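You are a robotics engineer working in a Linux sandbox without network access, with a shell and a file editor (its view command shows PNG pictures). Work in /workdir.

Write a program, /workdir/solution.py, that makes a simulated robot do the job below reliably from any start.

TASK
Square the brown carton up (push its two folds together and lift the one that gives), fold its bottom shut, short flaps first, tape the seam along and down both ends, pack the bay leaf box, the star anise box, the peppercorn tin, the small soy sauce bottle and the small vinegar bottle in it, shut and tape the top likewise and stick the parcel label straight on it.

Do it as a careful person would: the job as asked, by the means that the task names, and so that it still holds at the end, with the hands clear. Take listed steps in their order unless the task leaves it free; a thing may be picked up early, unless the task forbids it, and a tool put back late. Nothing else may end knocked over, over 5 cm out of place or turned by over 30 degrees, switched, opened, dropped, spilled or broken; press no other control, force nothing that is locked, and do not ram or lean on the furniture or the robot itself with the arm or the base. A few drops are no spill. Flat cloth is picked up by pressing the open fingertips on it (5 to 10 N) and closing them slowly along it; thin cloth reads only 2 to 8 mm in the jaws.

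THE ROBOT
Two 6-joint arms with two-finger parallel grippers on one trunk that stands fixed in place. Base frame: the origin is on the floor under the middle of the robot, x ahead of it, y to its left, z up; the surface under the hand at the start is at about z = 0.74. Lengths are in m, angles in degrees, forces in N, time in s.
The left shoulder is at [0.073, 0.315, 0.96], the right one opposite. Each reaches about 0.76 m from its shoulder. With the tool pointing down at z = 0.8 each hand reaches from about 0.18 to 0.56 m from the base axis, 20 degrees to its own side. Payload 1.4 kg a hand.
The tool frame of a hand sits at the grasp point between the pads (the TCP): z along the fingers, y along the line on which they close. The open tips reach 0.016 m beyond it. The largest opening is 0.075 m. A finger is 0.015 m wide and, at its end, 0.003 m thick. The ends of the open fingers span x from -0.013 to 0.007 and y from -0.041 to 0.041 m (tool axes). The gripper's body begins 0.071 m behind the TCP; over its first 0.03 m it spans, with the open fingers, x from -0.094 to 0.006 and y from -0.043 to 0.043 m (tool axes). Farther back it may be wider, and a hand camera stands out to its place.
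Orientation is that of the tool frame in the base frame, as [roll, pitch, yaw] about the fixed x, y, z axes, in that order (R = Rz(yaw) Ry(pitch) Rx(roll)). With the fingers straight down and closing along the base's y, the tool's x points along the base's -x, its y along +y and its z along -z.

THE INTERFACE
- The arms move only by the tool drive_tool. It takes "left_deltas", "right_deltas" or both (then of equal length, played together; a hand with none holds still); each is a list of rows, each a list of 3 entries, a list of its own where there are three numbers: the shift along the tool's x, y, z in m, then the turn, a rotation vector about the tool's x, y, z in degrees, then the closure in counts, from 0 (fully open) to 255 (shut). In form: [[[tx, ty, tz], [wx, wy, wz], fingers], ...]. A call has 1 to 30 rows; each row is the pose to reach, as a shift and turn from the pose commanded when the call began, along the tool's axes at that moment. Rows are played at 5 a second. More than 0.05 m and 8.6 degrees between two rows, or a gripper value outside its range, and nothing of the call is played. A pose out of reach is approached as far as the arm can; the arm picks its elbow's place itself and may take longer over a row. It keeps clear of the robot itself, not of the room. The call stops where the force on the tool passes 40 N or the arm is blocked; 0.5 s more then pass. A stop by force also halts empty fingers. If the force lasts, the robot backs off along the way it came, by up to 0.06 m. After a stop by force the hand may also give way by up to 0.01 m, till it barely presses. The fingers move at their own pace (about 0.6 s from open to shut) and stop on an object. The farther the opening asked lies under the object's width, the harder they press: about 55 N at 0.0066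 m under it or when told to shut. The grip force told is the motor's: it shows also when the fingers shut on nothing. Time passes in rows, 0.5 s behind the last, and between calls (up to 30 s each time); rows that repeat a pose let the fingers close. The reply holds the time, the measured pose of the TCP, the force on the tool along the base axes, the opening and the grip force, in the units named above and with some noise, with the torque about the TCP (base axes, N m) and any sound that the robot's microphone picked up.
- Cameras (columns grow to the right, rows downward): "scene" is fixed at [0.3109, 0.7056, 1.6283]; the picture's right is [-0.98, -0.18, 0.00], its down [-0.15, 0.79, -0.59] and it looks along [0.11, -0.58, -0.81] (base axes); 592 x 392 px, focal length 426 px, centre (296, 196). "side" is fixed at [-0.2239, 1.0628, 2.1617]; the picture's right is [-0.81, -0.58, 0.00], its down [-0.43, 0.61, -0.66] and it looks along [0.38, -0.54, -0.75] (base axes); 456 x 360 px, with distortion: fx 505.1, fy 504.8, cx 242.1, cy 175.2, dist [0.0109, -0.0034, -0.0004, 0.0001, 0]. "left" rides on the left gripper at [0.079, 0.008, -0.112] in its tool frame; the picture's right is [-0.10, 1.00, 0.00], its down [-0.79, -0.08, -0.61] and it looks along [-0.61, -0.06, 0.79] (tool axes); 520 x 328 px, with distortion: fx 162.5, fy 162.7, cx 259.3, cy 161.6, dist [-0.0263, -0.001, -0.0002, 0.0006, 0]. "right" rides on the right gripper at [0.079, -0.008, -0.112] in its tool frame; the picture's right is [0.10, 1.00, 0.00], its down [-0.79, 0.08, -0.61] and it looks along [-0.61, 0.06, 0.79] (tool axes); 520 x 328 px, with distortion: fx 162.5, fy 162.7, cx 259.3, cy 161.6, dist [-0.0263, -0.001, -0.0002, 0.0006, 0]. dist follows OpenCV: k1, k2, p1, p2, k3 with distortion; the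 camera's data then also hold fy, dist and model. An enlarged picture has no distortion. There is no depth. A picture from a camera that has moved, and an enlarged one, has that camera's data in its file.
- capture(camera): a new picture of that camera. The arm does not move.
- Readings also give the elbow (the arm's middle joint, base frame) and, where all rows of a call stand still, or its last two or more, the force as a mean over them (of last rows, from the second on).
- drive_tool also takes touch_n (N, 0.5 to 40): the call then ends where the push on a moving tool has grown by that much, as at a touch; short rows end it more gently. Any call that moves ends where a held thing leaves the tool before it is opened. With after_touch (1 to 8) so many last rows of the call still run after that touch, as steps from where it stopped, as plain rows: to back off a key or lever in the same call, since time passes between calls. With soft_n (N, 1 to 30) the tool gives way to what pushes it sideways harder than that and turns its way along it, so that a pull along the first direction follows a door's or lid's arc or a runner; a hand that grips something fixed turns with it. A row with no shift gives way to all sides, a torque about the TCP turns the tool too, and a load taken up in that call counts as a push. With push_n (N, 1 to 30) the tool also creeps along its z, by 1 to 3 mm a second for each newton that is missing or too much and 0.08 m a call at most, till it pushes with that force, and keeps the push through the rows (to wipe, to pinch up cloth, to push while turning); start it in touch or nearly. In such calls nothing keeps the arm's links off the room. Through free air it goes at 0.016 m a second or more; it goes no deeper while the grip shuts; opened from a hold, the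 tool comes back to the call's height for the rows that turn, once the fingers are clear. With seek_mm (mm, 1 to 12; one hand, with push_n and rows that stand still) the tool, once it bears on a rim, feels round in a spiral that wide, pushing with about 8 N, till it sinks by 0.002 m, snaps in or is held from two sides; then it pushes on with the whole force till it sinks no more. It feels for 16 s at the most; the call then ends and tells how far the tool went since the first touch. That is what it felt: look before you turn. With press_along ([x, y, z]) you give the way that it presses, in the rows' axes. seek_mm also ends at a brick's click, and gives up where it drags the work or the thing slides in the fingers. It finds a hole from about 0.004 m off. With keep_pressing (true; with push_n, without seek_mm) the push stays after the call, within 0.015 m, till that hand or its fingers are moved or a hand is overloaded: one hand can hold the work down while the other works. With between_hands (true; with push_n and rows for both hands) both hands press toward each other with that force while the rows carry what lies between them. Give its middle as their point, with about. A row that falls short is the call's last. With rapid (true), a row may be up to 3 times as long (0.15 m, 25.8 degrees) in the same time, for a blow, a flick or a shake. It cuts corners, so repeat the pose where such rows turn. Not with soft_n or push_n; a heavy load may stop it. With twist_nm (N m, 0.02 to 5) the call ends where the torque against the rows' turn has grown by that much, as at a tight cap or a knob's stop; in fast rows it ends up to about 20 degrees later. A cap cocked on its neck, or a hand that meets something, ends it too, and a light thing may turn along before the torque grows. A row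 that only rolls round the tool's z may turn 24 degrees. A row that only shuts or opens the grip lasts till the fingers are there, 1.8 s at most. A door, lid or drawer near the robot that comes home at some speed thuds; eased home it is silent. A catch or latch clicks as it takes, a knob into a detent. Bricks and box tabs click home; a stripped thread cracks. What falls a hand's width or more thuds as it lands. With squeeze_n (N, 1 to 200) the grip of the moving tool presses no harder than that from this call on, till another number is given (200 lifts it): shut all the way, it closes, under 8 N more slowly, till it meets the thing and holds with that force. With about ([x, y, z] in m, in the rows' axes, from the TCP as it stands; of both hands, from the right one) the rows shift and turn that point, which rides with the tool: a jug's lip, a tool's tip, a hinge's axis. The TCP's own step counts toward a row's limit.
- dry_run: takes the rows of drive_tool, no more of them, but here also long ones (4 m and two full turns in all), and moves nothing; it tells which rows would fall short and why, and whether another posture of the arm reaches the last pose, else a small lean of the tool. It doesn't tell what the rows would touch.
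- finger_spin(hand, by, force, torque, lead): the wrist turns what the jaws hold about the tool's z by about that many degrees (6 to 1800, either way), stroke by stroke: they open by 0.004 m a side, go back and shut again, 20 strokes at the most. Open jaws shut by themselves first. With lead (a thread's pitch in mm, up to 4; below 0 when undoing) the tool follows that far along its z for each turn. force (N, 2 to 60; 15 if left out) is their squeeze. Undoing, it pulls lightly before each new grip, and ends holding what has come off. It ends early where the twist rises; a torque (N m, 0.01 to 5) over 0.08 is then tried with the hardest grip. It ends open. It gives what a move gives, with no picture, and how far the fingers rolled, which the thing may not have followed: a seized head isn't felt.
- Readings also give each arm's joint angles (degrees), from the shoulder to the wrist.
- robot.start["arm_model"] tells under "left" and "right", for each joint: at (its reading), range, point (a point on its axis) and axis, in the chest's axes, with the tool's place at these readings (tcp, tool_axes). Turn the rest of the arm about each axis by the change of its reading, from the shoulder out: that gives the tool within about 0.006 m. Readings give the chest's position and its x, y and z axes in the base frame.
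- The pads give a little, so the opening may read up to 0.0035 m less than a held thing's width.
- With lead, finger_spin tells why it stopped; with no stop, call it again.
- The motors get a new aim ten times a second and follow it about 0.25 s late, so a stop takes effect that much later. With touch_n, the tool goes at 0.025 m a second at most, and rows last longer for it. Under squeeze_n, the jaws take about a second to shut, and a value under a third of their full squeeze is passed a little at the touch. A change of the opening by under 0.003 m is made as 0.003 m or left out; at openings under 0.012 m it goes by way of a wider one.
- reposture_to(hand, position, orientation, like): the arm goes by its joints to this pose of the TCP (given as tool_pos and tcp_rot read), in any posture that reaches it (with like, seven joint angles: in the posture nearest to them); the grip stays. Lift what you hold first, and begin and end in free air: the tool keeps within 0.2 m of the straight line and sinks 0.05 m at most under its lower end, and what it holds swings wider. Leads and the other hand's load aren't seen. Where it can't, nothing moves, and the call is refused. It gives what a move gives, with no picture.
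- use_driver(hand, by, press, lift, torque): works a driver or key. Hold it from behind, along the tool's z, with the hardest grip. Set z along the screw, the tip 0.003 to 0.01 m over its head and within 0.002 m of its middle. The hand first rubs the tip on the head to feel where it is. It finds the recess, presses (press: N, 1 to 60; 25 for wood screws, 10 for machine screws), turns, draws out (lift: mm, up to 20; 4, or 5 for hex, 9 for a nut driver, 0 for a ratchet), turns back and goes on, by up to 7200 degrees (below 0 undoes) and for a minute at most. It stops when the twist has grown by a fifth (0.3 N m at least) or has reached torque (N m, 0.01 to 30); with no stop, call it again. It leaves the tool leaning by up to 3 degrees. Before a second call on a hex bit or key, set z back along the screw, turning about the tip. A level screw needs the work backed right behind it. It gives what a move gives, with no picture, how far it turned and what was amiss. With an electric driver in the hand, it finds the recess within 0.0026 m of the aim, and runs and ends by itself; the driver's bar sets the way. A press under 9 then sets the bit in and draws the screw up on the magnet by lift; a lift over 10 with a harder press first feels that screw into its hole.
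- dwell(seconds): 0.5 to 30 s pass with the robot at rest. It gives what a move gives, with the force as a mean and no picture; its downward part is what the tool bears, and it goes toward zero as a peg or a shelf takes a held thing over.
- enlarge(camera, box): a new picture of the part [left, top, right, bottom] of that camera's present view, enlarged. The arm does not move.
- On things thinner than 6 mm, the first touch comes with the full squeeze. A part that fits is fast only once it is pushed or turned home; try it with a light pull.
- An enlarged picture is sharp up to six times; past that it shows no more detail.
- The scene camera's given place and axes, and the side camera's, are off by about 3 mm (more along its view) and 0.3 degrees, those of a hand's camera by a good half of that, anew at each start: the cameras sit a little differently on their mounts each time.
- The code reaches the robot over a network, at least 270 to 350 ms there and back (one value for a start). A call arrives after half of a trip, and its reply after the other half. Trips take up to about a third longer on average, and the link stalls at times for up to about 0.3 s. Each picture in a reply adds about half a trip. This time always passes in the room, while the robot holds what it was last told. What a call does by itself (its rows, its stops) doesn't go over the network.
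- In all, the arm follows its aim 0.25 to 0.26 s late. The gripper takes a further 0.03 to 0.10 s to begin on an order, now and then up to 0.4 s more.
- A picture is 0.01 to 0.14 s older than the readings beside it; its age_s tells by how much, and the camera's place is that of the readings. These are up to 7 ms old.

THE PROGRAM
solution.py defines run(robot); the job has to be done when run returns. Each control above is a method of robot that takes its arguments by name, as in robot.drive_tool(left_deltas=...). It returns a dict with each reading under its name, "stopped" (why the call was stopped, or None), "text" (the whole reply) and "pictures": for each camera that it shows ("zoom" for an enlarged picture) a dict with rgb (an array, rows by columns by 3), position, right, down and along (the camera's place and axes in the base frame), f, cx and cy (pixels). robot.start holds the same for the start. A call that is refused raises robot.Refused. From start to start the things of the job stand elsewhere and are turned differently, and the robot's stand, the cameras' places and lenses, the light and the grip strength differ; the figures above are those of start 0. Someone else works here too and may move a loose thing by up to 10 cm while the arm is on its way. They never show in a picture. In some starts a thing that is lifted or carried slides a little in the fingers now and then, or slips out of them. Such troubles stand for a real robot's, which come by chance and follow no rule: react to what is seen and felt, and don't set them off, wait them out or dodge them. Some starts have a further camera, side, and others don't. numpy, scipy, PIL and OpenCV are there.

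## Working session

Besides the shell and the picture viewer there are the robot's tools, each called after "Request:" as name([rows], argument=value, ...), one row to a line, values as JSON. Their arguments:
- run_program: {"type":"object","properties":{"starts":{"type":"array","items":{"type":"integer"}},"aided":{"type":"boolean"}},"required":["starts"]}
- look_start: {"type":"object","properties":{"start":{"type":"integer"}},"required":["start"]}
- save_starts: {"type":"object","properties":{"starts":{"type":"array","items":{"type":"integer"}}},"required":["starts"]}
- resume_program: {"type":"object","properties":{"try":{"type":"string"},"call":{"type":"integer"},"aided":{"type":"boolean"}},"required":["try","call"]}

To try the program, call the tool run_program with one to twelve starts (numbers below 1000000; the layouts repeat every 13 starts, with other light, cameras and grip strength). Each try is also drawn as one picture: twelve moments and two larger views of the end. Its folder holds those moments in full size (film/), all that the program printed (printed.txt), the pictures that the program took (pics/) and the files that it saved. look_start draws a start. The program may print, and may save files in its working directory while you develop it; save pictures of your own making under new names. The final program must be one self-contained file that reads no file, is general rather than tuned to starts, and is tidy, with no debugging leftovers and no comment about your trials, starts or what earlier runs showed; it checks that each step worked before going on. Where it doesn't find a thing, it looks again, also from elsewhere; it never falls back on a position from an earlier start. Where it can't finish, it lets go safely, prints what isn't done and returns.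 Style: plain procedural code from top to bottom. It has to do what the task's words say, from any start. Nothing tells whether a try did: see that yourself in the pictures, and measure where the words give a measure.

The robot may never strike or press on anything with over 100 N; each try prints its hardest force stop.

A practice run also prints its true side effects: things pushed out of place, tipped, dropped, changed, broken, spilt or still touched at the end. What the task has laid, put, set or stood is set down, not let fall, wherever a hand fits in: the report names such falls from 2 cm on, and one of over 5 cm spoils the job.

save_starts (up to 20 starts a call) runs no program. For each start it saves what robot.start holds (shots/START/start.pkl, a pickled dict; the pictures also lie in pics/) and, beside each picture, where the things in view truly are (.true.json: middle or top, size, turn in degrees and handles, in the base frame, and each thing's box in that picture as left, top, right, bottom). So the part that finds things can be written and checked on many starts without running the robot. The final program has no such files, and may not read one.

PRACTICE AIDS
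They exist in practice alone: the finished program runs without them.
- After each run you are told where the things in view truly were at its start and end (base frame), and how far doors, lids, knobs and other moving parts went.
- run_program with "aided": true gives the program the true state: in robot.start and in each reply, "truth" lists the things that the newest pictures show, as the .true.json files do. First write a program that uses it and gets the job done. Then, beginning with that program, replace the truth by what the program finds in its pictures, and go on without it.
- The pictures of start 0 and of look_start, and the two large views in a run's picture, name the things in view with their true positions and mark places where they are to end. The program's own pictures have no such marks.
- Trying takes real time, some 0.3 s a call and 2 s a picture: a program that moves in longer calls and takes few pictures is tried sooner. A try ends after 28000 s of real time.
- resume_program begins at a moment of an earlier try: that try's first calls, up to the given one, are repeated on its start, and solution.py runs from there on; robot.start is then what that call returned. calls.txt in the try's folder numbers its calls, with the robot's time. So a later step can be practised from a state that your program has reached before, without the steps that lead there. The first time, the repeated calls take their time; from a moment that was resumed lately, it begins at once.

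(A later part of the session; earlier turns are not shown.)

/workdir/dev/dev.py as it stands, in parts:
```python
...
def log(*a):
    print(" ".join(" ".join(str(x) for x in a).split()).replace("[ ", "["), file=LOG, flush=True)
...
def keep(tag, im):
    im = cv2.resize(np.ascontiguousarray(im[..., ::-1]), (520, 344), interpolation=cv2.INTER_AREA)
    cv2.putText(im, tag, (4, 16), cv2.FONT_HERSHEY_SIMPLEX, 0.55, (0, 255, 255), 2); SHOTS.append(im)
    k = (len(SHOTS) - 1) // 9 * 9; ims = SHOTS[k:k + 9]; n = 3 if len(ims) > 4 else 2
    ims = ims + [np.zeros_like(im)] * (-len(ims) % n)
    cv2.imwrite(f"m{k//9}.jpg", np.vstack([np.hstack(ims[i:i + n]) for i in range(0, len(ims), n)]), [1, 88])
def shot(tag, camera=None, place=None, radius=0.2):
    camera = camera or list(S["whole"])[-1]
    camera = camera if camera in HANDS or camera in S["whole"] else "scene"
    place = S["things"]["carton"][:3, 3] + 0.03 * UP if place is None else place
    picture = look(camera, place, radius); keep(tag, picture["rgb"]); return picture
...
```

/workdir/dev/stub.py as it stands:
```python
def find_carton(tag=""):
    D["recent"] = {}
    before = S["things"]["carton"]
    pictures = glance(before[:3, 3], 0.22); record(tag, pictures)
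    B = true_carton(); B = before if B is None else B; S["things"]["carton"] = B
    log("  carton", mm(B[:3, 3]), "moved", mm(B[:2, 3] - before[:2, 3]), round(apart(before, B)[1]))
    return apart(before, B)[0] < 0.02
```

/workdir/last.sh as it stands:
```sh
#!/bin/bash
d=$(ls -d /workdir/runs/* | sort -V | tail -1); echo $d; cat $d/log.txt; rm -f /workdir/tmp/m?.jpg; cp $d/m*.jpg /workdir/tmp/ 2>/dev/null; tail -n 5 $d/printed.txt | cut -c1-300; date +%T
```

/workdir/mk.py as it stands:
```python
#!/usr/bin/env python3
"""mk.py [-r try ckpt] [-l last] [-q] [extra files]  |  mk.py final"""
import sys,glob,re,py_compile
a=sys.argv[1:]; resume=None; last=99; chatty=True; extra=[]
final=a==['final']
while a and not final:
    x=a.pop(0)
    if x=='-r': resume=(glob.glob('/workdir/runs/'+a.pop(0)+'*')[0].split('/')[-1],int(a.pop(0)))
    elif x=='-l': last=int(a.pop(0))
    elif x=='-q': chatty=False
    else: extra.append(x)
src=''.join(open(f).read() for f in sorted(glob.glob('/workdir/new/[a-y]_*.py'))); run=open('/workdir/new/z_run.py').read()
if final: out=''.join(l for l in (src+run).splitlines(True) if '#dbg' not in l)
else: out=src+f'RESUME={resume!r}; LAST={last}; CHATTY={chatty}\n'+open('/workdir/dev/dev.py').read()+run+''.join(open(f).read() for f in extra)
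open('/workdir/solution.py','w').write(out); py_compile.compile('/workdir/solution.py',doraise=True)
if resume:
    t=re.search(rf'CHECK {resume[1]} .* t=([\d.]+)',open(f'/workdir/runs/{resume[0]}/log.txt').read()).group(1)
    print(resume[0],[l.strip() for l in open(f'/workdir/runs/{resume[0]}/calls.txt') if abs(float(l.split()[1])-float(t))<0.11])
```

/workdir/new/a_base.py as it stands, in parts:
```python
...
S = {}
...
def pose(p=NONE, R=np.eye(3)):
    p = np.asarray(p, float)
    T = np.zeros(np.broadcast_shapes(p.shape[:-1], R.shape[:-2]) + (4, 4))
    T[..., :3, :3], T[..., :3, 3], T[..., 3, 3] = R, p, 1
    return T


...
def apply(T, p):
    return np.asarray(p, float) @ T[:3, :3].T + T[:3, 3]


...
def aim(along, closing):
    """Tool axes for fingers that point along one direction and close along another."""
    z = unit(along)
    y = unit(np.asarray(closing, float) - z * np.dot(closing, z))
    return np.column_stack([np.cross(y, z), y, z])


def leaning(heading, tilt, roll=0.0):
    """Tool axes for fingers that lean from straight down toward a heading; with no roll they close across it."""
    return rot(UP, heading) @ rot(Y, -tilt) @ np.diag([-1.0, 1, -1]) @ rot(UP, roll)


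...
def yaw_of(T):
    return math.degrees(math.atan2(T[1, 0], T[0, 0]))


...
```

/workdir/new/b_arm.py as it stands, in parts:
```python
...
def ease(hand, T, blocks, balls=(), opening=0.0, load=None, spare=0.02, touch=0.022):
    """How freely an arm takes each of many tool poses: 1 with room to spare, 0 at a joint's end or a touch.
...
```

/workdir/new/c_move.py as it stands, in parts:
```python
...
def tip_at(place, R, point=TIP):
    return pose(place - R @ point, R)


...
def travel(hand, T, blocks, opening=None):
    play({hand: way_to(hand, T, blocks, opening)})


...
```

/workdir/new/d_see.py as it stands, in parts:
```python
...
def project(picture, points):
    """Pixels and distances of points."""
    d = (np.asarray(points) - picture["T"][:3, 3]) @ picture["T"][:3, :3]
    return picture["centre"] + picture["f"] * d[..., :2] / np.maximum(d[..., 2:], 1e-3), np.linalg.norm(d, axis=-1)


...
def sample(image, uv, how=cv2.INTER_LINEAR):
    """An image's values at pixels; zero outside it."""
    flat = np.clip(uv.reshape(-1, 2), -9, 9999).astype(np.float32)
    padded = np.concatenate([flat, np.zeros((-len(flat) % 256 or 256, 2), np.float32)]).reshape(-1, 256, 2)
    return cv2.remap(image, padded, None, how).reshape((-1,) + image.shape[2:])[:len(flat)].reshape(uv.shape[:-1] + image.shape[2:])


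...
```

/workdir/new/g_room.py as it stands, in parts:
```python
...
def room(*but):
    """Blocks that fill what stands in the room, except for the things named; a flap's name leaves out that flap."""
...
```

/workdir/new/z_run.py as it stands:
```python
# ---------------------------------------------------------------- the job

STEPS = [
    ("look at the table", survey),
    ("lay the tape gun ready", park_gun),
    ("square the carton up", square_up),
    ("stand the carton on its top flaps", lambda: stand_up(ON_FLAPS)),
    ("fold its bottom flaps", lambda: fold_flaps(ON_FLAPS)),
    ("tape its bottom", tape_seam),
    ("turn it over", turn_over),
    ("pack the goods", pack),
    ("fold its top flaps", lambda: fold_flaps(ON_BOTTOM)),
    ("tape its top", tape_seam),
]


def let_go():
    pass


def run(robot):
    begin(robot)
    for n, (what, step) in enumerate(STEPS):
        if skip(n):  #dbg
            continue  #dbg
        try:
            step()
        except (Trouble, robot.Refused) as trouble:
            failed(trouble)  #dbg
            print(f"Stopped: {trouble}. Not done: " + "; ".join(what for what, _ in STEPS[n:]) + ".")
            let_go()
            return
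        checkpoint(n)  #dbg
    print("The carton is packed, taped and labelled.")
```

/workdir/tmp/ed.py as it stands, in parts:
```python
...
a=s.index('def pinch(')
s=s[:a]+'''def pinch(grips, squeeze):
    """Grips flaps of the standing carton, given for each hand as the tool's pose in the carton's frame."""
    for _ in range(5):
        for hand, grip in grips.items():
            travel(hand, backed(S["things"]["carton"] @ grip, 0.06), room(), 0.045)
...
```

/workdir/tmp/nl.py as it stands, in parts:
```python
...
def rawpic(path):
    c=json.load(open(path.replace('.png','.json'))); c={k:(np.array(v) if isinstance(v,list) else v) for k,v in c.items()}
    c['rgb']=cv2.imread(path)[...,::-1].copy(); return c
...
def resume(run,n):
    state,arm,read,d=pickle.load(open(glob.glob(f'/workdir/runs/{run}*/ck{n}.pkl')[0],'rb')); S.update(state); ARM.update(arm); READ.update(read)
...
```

```bash
cd /workdir && ./last.sh | cut -c1-170
```

```text
/workdir/runs/085_start0
carton [376 124 794] moved [0 0] 0
place [0.515 -0.097] 5 score 0.46
place [0.478 -0.147] 5 score 0.33
place [0.49 -0.16] 45 score 0.61
carton [376 124 794] moved [0 0] 0
pinch ('left', 0.003, array([-1, 0, -2])) ('right', 0.003, array([2, 2, 0])) c=[309 86 792] y=210 t=90 lw=90 B:l90,r90 T:l0,r-0,f0,b0
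placed [515 -97 794] 5 c=[513 -96 748] y=184 t=90 lw=90 B:l90,r90 T:l-1,r1,f0,b0
push left 48 [0 -6 -2] [0 3 -1] c=[512 -98 748] y=185 t=90 lw=90 B:l90,r90 T:l-1,r50,f0,b0
push left 150 [-1 6 -2] [0 -4 -1] c=[512 -98 748] y=185 t=90 lw=89 B:r90,f90,b90 T:l-2,r155,f0
carton [512 -98 794] moved [-3 0] 0
pinch ('left', 0.0027, array([1, 0, -1])) c=[435 -104 793] y=185 t=90 lw=90 B:l90,b90 T:l-1,r95,f0,b0
push right 48 [-2 -4 -2] [-1 -2 0] c=[434 -103 793] y=184 t=90 lw=90 B:l90,f90 T:l37,r95,f0,b1
push right 100 [-1 -1 1] [1 3 0] c=[434 -103 792] y=184 t=90 lw=90 B:l90,f90 T:l95,r95,f0,b0
roll far 45.0 [4 5 -1] [-1. 2. -4.] c=[444 -107 793] y=189 t=90 lw=90 B:l90,f90 T:l102,r95,f0,b40
roll far 80.0 [2 3 -4] [1. 1. -2.] c=[441 -105 793] y=187 t=90 rw=90 B:l90,f90,b90 T:l89,r95,f0,b78
roll far 46 [1 2 -1] [-1. 1. 1.] c=[441 -105 793] y=187 t=90 rw=90 B:l90,f90,b90 T:l86,r95,f0,b47
carton [518 -96 794] moved [4 2] 2
pinch ('left', 0.0027, array([0, -1, 0])) c=[441 -105 793] y=187 t=90 rw=90 B:l90,f90,b90 T:l86,r95,f-0,b44
roll near 80.0 [0 2 -5] [-0. -0. -0.] c=[444 -106 792] y=188 t=90 rw=90 B:l90,f90,b90 T:l89,r95,f80,b44
roll near 46 [2 1 -2] [-0. -0. -0.] c=[445 -105 792] y=188 t=90 rw=90 B:l90,f90,b90 T:l87,r95,f47,b44
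folded c=[440 -211 792] y=225 t=90 rw=90 B:l90,f90,b90 T:l87,r95,f45,b44
CHECK 8 fold its top flaps t=1487.8 cpu=8
seen gun [0.319 -0.592 0.769] 37 0.7 miss [-7 7] 4
gun grip [-2 0 -4] [-1. 0.1 0.2] 0.0219
carton [495 -157 794] moved [5 3] 0
roof [-5 4 -2] c=[440 -210 792] y=225 t=90 rw=90 B:f90,b90 T:l90,r95,f90,b90
roll [-146 -4] 86 0 at [-1 -150 0] trim [1 3 -3] true [-10 -147 3] box [1 1]
roll [-134 -4] 86 0 at [-3 -128 -15] trim [3 0 6] true [-14 -129 -12] box [1 1]
roll [-126 -4] 86 2 at [-1 -124 -7] trim [3 0 8] true [-11 -126 -4] box [1 1]
roll [-126 -4] 86 5 at [-1 -120 -7] trim [4 0 10] true [-12 -127 -3] box [1 1] heard: rip
roll [-126 -4] 86 5 at [-1 -120 -6] trim [5 0 11] true [-12 -127 -2] box [1 1]
roll [-120 6] 86 5.0 at [0 -120 5] trim [5 0 12] true [-9 -127 9] box [1 1] heard: snap, rip
roll [-120 16] 86 5.0 at [1 -119 14] trim [4 0 13] true [-10 -126 18] box [1 1] heard: rip
roll [-120 26] 86 4.9 at [0 -120 25] trim [5 0 14] true [-10 -126 28] box [1 1]
roll [-120 36] 86 4.2 at [-1 -120 37] trim [5 0 13] true [-13 -126 40] box [1 1] heard: rip
roll [-120 46] 86 3.5 at [5 -115 52] trim [2 0 9] true [-3 -118 57] box [1 1] heard: rip
roll [-120 56] 86 3.0 at [-3 -82 59] trim [4 0 8] true [-11 -82 62] box [1 1]
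roll [-82 66] 83 5 at [-2 -71 57] trim [5 -8 0] true [-12 -71 62] box [1 1] heard: rip
roll [-66 66] 81 5 at [0 -69 57] trim [5 -6 0] true [-9 -69 62] box [1 1]
roll [-49 66] 78 5 at [-1 -53 57] trim [6 -4 0] true [-9 -54 63] box [1 1] heard: rip
roll [-33 66] 75 5 at [0 -34 57] trim [6 -3 0] true [-11 -35 63] box [1 1] heard: rip
roll [-16 66] 75 5 at [0 -19 57] trim [7 -1 0] true [-10 -19 62] box [1 1]
roll [0 66] 75 5 at [0 -1 57] trim [7 -1 0] true [-10 -4 62] box [1 1] heard: rip
roll [18 66] 66 5 at [-1 20 57] trim [8 -2 0] true [-11 18 63] box [1 1] heard: rip
roll [35 66] 58 5 at [-2 33 57] trim [9 -1 0] true [-12 33 62] box [1 1]
roll [53 66] 49 5 at [-2 51 58] trim [10 0 0] true [-12 51 62] box [1 1] heard: rip
roll [70 66] 40 5 at [4 69 57] trim [8 1 0] true [-4 67 64] box [1 1] heard: rip
roll [85 57] 40 3.5 at [5 83 58] trim [4 3 0] true [-4 83 62] box [1 1]
roll [93 57] 40 3.5 at [4 94 58] trim [1 2 0] true [-4 95 62] box [1 1]
roll [101 57] 40 3.5 at [1 101 58] trim [0 2 0] true [-8 100 63] box [1 1] heard: rip
roll [109 57] 40 3.5 at [-1 108 58] trim [1 2 0] true [-9 106 64] box [1 1]
roll [117 57] 40 3.5 at [-9 125 38] trim [7 -3 0] true [-18 126 41] box [1 1]
roll [125 38] 40 4.5 at [-1 119 32] trim [8 0 4] true [-9 124 36] box [1 1] heard: rip
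roll [119 28] 40 4.5 at [4 118 30] trim [6 0 2] true [-4 126 32] box [1 1]
roll [118 17] 40 4.5 at [4 119 21] trim [3 0 -1] true [-2 125 24] box [1 1] heard: rip
roll [119 7] 40 4.5 at [3 119 7] trim [0 0 0] true [-2 126 8] box [0 0] heard: rip
roll [119 -3] 40 4.5 at [1 119 -1] trim [-1 0 -1] true [-3 127 1] box [0 0]
roll [119 -13] 40 4.5 at [0 120 -13] trim [-1 0 -1] true [-6 126 -10] box [0 0] heard: snap, rip
roll [120 -13] 48 4.5 at [0 119 -16] trim [-1 0 1] true [-6 125 -13] box [0 0]
roll [120 -13] 56 4.5 at [6 120 -8] trim [-5 0 -3] true [-3 130 -6] box [1 -1] heard: rip, snap
roll [120 -13] 64 4.5 at [12 123 1] trim [-13 0 -12] true [0 132 3] box [1 -1]
roll [140 -13] 50 0 at [-13 141 -25] trim [-4 -1 -4] true [-25 145 -23] box [1 -1]
CHECK 9 tape its top t=1668.0 cpu=12
The carton is packed, taped and labelled.
22:16:51
```

```bash
cd /workdir && ls runs/085_start0 | head -30 && ls tmp/m?.jpg
```

```text
calls.txt
ck8.pkl
ck9.pkl
film
film.png
log.txt
m0.jpg
m1.jpg
pics
printed.txt
rec01.pkl
rec02.pkl
rec03.pkl
rec04.pkl
rec05.pkl
solution.py
tmp/m0.jpg
tmp/m1.jpg
```

View /workdir/tmp/m1.jpg

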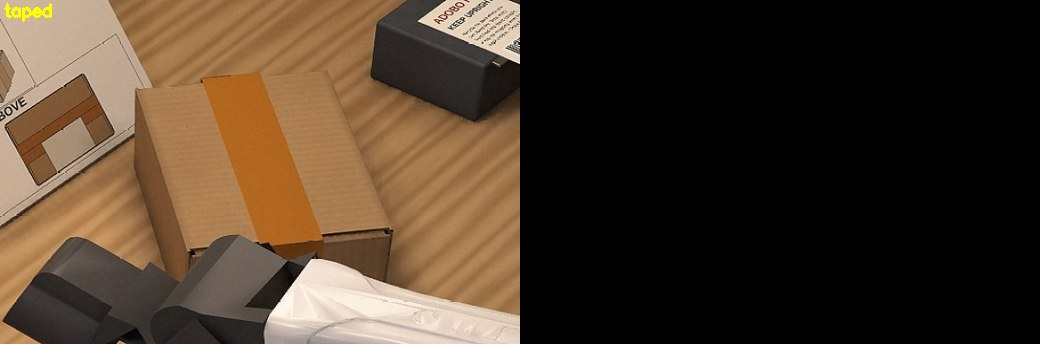

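```bash
cd /workdir; mkdir -p x; cat > x/look1.py <<'E'
def probe():
    L = S["things"]["label"]; B = S["things"]["carton"]
    shot("board", "scene", apply(S["things"]["board"], [0, 0.15, 0]), 0.17)
    for cam in S["whole"]: shot("label", cam, L[:3, 3], 0.08)
    log(D["truth"].get("parcel label")); log(D["truth"].get("label feeder")); log([k for k in D["truth"]])
    log("label", L[:3, 3], yaw_of(L))
    # right end of the carton with the right camera
    T = B @ tip_at([0, -0.17, 0.02], aim([0, 0.5, -0.85], -X))
    best = max((ease("right", (B @ tip_at([x, -0.18, z], aim([a, 0.7, -0.7], s * X)))[None], room())[0], x, z, a, s) for x in (-0.03, 0, 0.03) for z in (0.02, 0.05) for a in (-0.3, 0, 0.3, 0.6) for s in (1, -1))
    log(best); _, x, z, a, s = best
    travel("right", B @ tip_at([x, -0.18, z], aim([a, 0.7, -0.7], s * X)), room())
    shot("right end", "right")
    travel("left", pose([0.27, 0.45, 1.0], leaning(20, 22)), room())
    for cam in S["whole"]: shot("left end", cam, apply(B, [0, 0.11, 0]), 0.1)
    # label from the side with the right camera
    best = max((ease("right", (L @ tip_at([x, -0.1, z], aim([a, 0.9, -b], s * X)))[None], room())[0], x, z, a, b, s) for x in (0, 0.03) for z in (-0.01, 0.02) for a in (-0.5, 0, 0.5) for b in (0.3, 0.6) for s in (1, -1))
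    log(best); _, x, z, a, b, s = best
    travel("right", L @ tip_at([x, -0.1, z], aim([a, 0.9, -b], s * X)), room())
    shot("label", "right")
    r = S["robot"].enlarge(camera="right", box=[170, 20, 350, 140]); keep("label zoom", r["pictures"]["zoom"]["rgb"])
STEPS.append(("probe", probe))
E
./mk.py -r 085 9 dev/stub.py x/look1.py
```

```text
085_start0 ['909 1668.0 s dwell']
```

Request:
resume_program(try="085_start0", call=909, aided=true)

```text
start 0: the program ran to its end; ended at 1698 s after 13 calls; force stops 0; side effects: none; picture: runs/086_start0/film.png
truly, at the start (base frame, m): brown carton middle [0.419, 0.047, 0.742], turned -91.0 degrees; bay leaf box middle [0.67, 0.404, 0.76], turned 139.0 degrees; brown carton inside top [0.375, 0.048, 0.818], turned -91.0 degrees; star anise box middle [0.585, 0.306, 0.764], turned 139.0 degrees; peppercorn tin middle [0.497, 0.33, 0.772], turned 139.0 degrees; small soy sauce bottle middle [0.633, 0.49, 0.784], turned 139.0 degrees; small vinegar bottle middle [0.564, 0.41, 0.784], turned 139.0 degrees; parcel label middle [0.461, -0.459, 0.815], turned -94.0 degrees; label feeder middle [0.487, -0.461, 0.777], turned -94.0 degrees; red tape gun middle [0.469, -0.287, 0.769], turned -4.0 degrees; brown carton right bottom flap middle [0.33, -0.136, 0.744], turned to -0.0 degrees (shut 90.0, open 0.0); brown carton back bottom flap middle [0.327, -0.101, 0.751], turned to 0.0 degrees (shut 90.0, open 0.0); brown carton back wall middle [0.416, -0.103, 0.751], turned to 178.0 degrees (shut 90.0, open 0.0); brown carton back top flap middle [0.504, -0.105, 0.751], turned to 0.0 degrees (shut 90.0, open 0.0)
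truly, at the end (base frame, m): brown carton middle [0.424, -0.182, 0.792], turned 127.0 degrees; bay leaf box middle [0.543, -0.171, 0.803], turned 39.0 degrees; peppercorn tin middle [0.494, -0.219, 0.775], turned 146.0 degrees; small soy sauce bottle middle [0.461, -0.15, 0.784], turned -71.0 degrees; parcel label middle [0.461, -0.459, 0.815], turned -94.0 degrees; red tape gun middle [0.324, -0.592, 0.769], turned 37.0 degrees; label feeder middle [0.487, -0.461, 0.777], turned -94.0 degrees; brown carton left wall middle [0.553, -0.224, 0.792], turned to 89.4 degrees (shut 90.0, open 0.0); brown carton front top flap middle [0.455, -0.159, 0.843], turned to 90.2 degrees (shut 90.0, open 0.0); brown carton left top flap middle [0.529, -0.194, 0.839], turned to 89.9 degrees (shut 90.0, open 0.0); brown carton front bottom flap middle [0.455, -0.159, 0.742], turned to 90.0 degrees (shut 90.0, open 0.0); brown carton left bottom flap middle [0.529, -0.194, 0.745], turned to 89.7 degrees (shut 90.0, open 0.0); brown carton back top flap middle [0.515, -0.111, 0.843], turned to 90.2 degrees (shut 90.0, open 0.0); brown carton right top flap middle [0.441, -0.076, 0.836], turned to 94.7 degrees (shut 90.0, open 0.0); goods tray middle [0.596, 0.383, 0.746], turned 139.0 degrees; brown carton right wall middle [0.417, -0.046, 0.792], turned to 89.4 degrees (shut 90.0, open 0.0)
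truly, parts that move: brown carton right bottom flap turns from 90 (shut) to 0 (open) degrees: -0 at the start, -0 to -0 on the way, -0 at the end; brown carton back bottom flap turns from 90 (shut) to 0 (open) degrees: 0 at the start, 0 to 90 on the way, 90 at the end; brown carton back wall turns from 90 (shut) to 0 (open) degrees: 178 at the start, 90.4 to 178 on the way, 90.6 at the end; brown carton back top flap turns from 90 (shut) to 0 (open) degrees: 0 at the start, 0 to 90.3 on the way, 90.2 at the end; brown carton right top flap turns from 90 (shut) to 0 (open) degrees: -1.4 at the start, -1.4 to 156.2 on the way, 94.7 at the end; brown carton right wall turns from 90 (shut) to 0 (open) degrees: 89.6 at the start, 89.4 to 89.6 on the way, 89.4 at the end; brown carton front top flap turns from 90 (shut) to 0 (open) degrees: 0.2 at the start, -0 to 90.3 on the way, 90.2 at the end; brown carton front bottom flap turns from 90 (shut) to 0 (open) degrees: 89.9 at the start, 89.8 to 90 on the way, 90 at the end
The carton is packed, taped and labelled.
```

```bash
cd /workdir && ./last.sh | cut -c1-600
```

```text
/workdir/runs/086_start0
{'name': 'parcel label', 'centre': [0.461, -0.459, 0.815], 'size': [0.076, 0.114, 0.0], 'yaw': -94.0, 'tilt': 0, 'foot_top_z': [0.814, 0.816]}
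{'name': 'label feeder', 'centre': [0.487, -0.461, 0.777], 'size': [0.12, 0.118, 0.075], 'yaw': -94.0, 'tilt': 0, 'foot_top_z': [0.74, 0.815]}
['brown carton', 'bay leaf box', 'brown carton inside', 'star anise box', 'peppercorn tin', 'small soy sauce bottle', 'small vinegar bottle', 'parcel label', 'label feeder', 'red tape gun', 'brown carton right bottom flap', 'brown carton back bottom flap', 'brown carton back wall', 'brown carton back top flap', 'brown carton left wall', 'brown carton left top flap', 'goods tray', 'brown carton left bottom flap', 'brown carton right wall', 'brown carton right top flap', 'brown carton front bottom flap', 'brown carton front top flap', 'carton leaflet', 'soy sauce cruet', 'brass nozzle', 'cruet t
label [0.452 -0.456 0.815] -94.19888769691465
(np.float64(-1.1512616262455138), 0.03, 0.05, 0.6, 1)
travel right room -0.06
(np.float64(0.9069846798474366), 0, -0.01, -0.5, 0.6, -1)
travel right room -0.36
CHECK 10 probe t=1697.7 cpu=5
The carton is packed, taped and labelled.
22:53:07
```

View /workdir/tmp/m0.jpg

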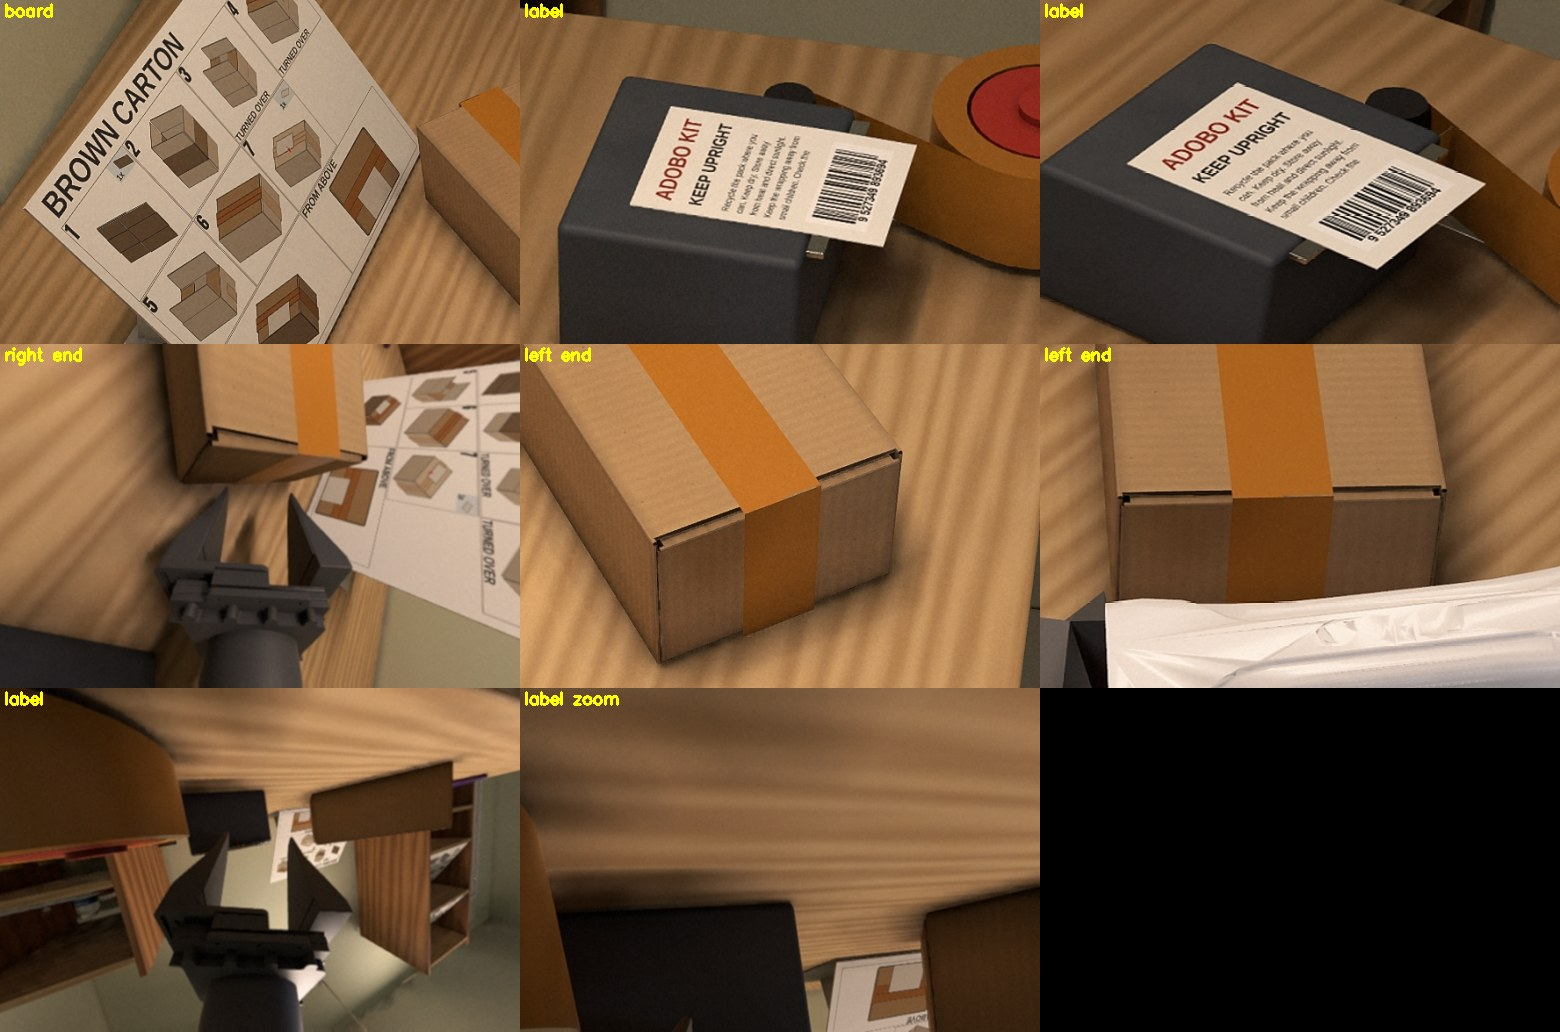

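```bash
cd /workdir && ls runs/086_start0/pics | grep png | head -20 && python - <<'E'
exec(open('tmp/nl.py').read())
fs=sorted(glob.glob('runs/086_start0/pics/*.png'))
r=[f for f in fs if 'right' in f][0]
im=cv2.imread(r); a=cv2.resize(im[60:160,150:400],None,fx=3.2,fy=3.2,interpolation=cv2.INTER_CUBIC); a=np.clip(a.astype(float)*2,0,255).astype(np.uint8)
z=[f for f in fs if 'zoom' in f][0]; p=rawpic(z); resume('085',9)
Bd=S['things']['board']; T=S['stands']['scene']@pose(p['position'],np.column_stack([p['right'],p['down'],p['along']]))
pic=dict(T=T,f=p['f'],centre=np.array([p['cx'],p['cy']]))
g=np.stack(np.meshgrid(np.linspace(-0.215,0.215,1100),np.linspace(0.31,0,790)),-1); P=apply(Bd,np.dstack([g,np.zeros(g.shape[:2])]))
b=sample(p['rgb'][...,::-1].copy(),project(pic,P)[0],cv2.INTER_CUBIC)
out=np.zeros((790+320,1100,3),np.uint8); out[:790]=b; out[790:,:800]=a; cv2.imwrite('tmp/a.jpg',out)
E
```

```text
978_zoom.png
979_zoom.png
980_zoom.png
984_right.png
986_zoom.png
987_zoom.png
989_right.png
990_zoom.png
```

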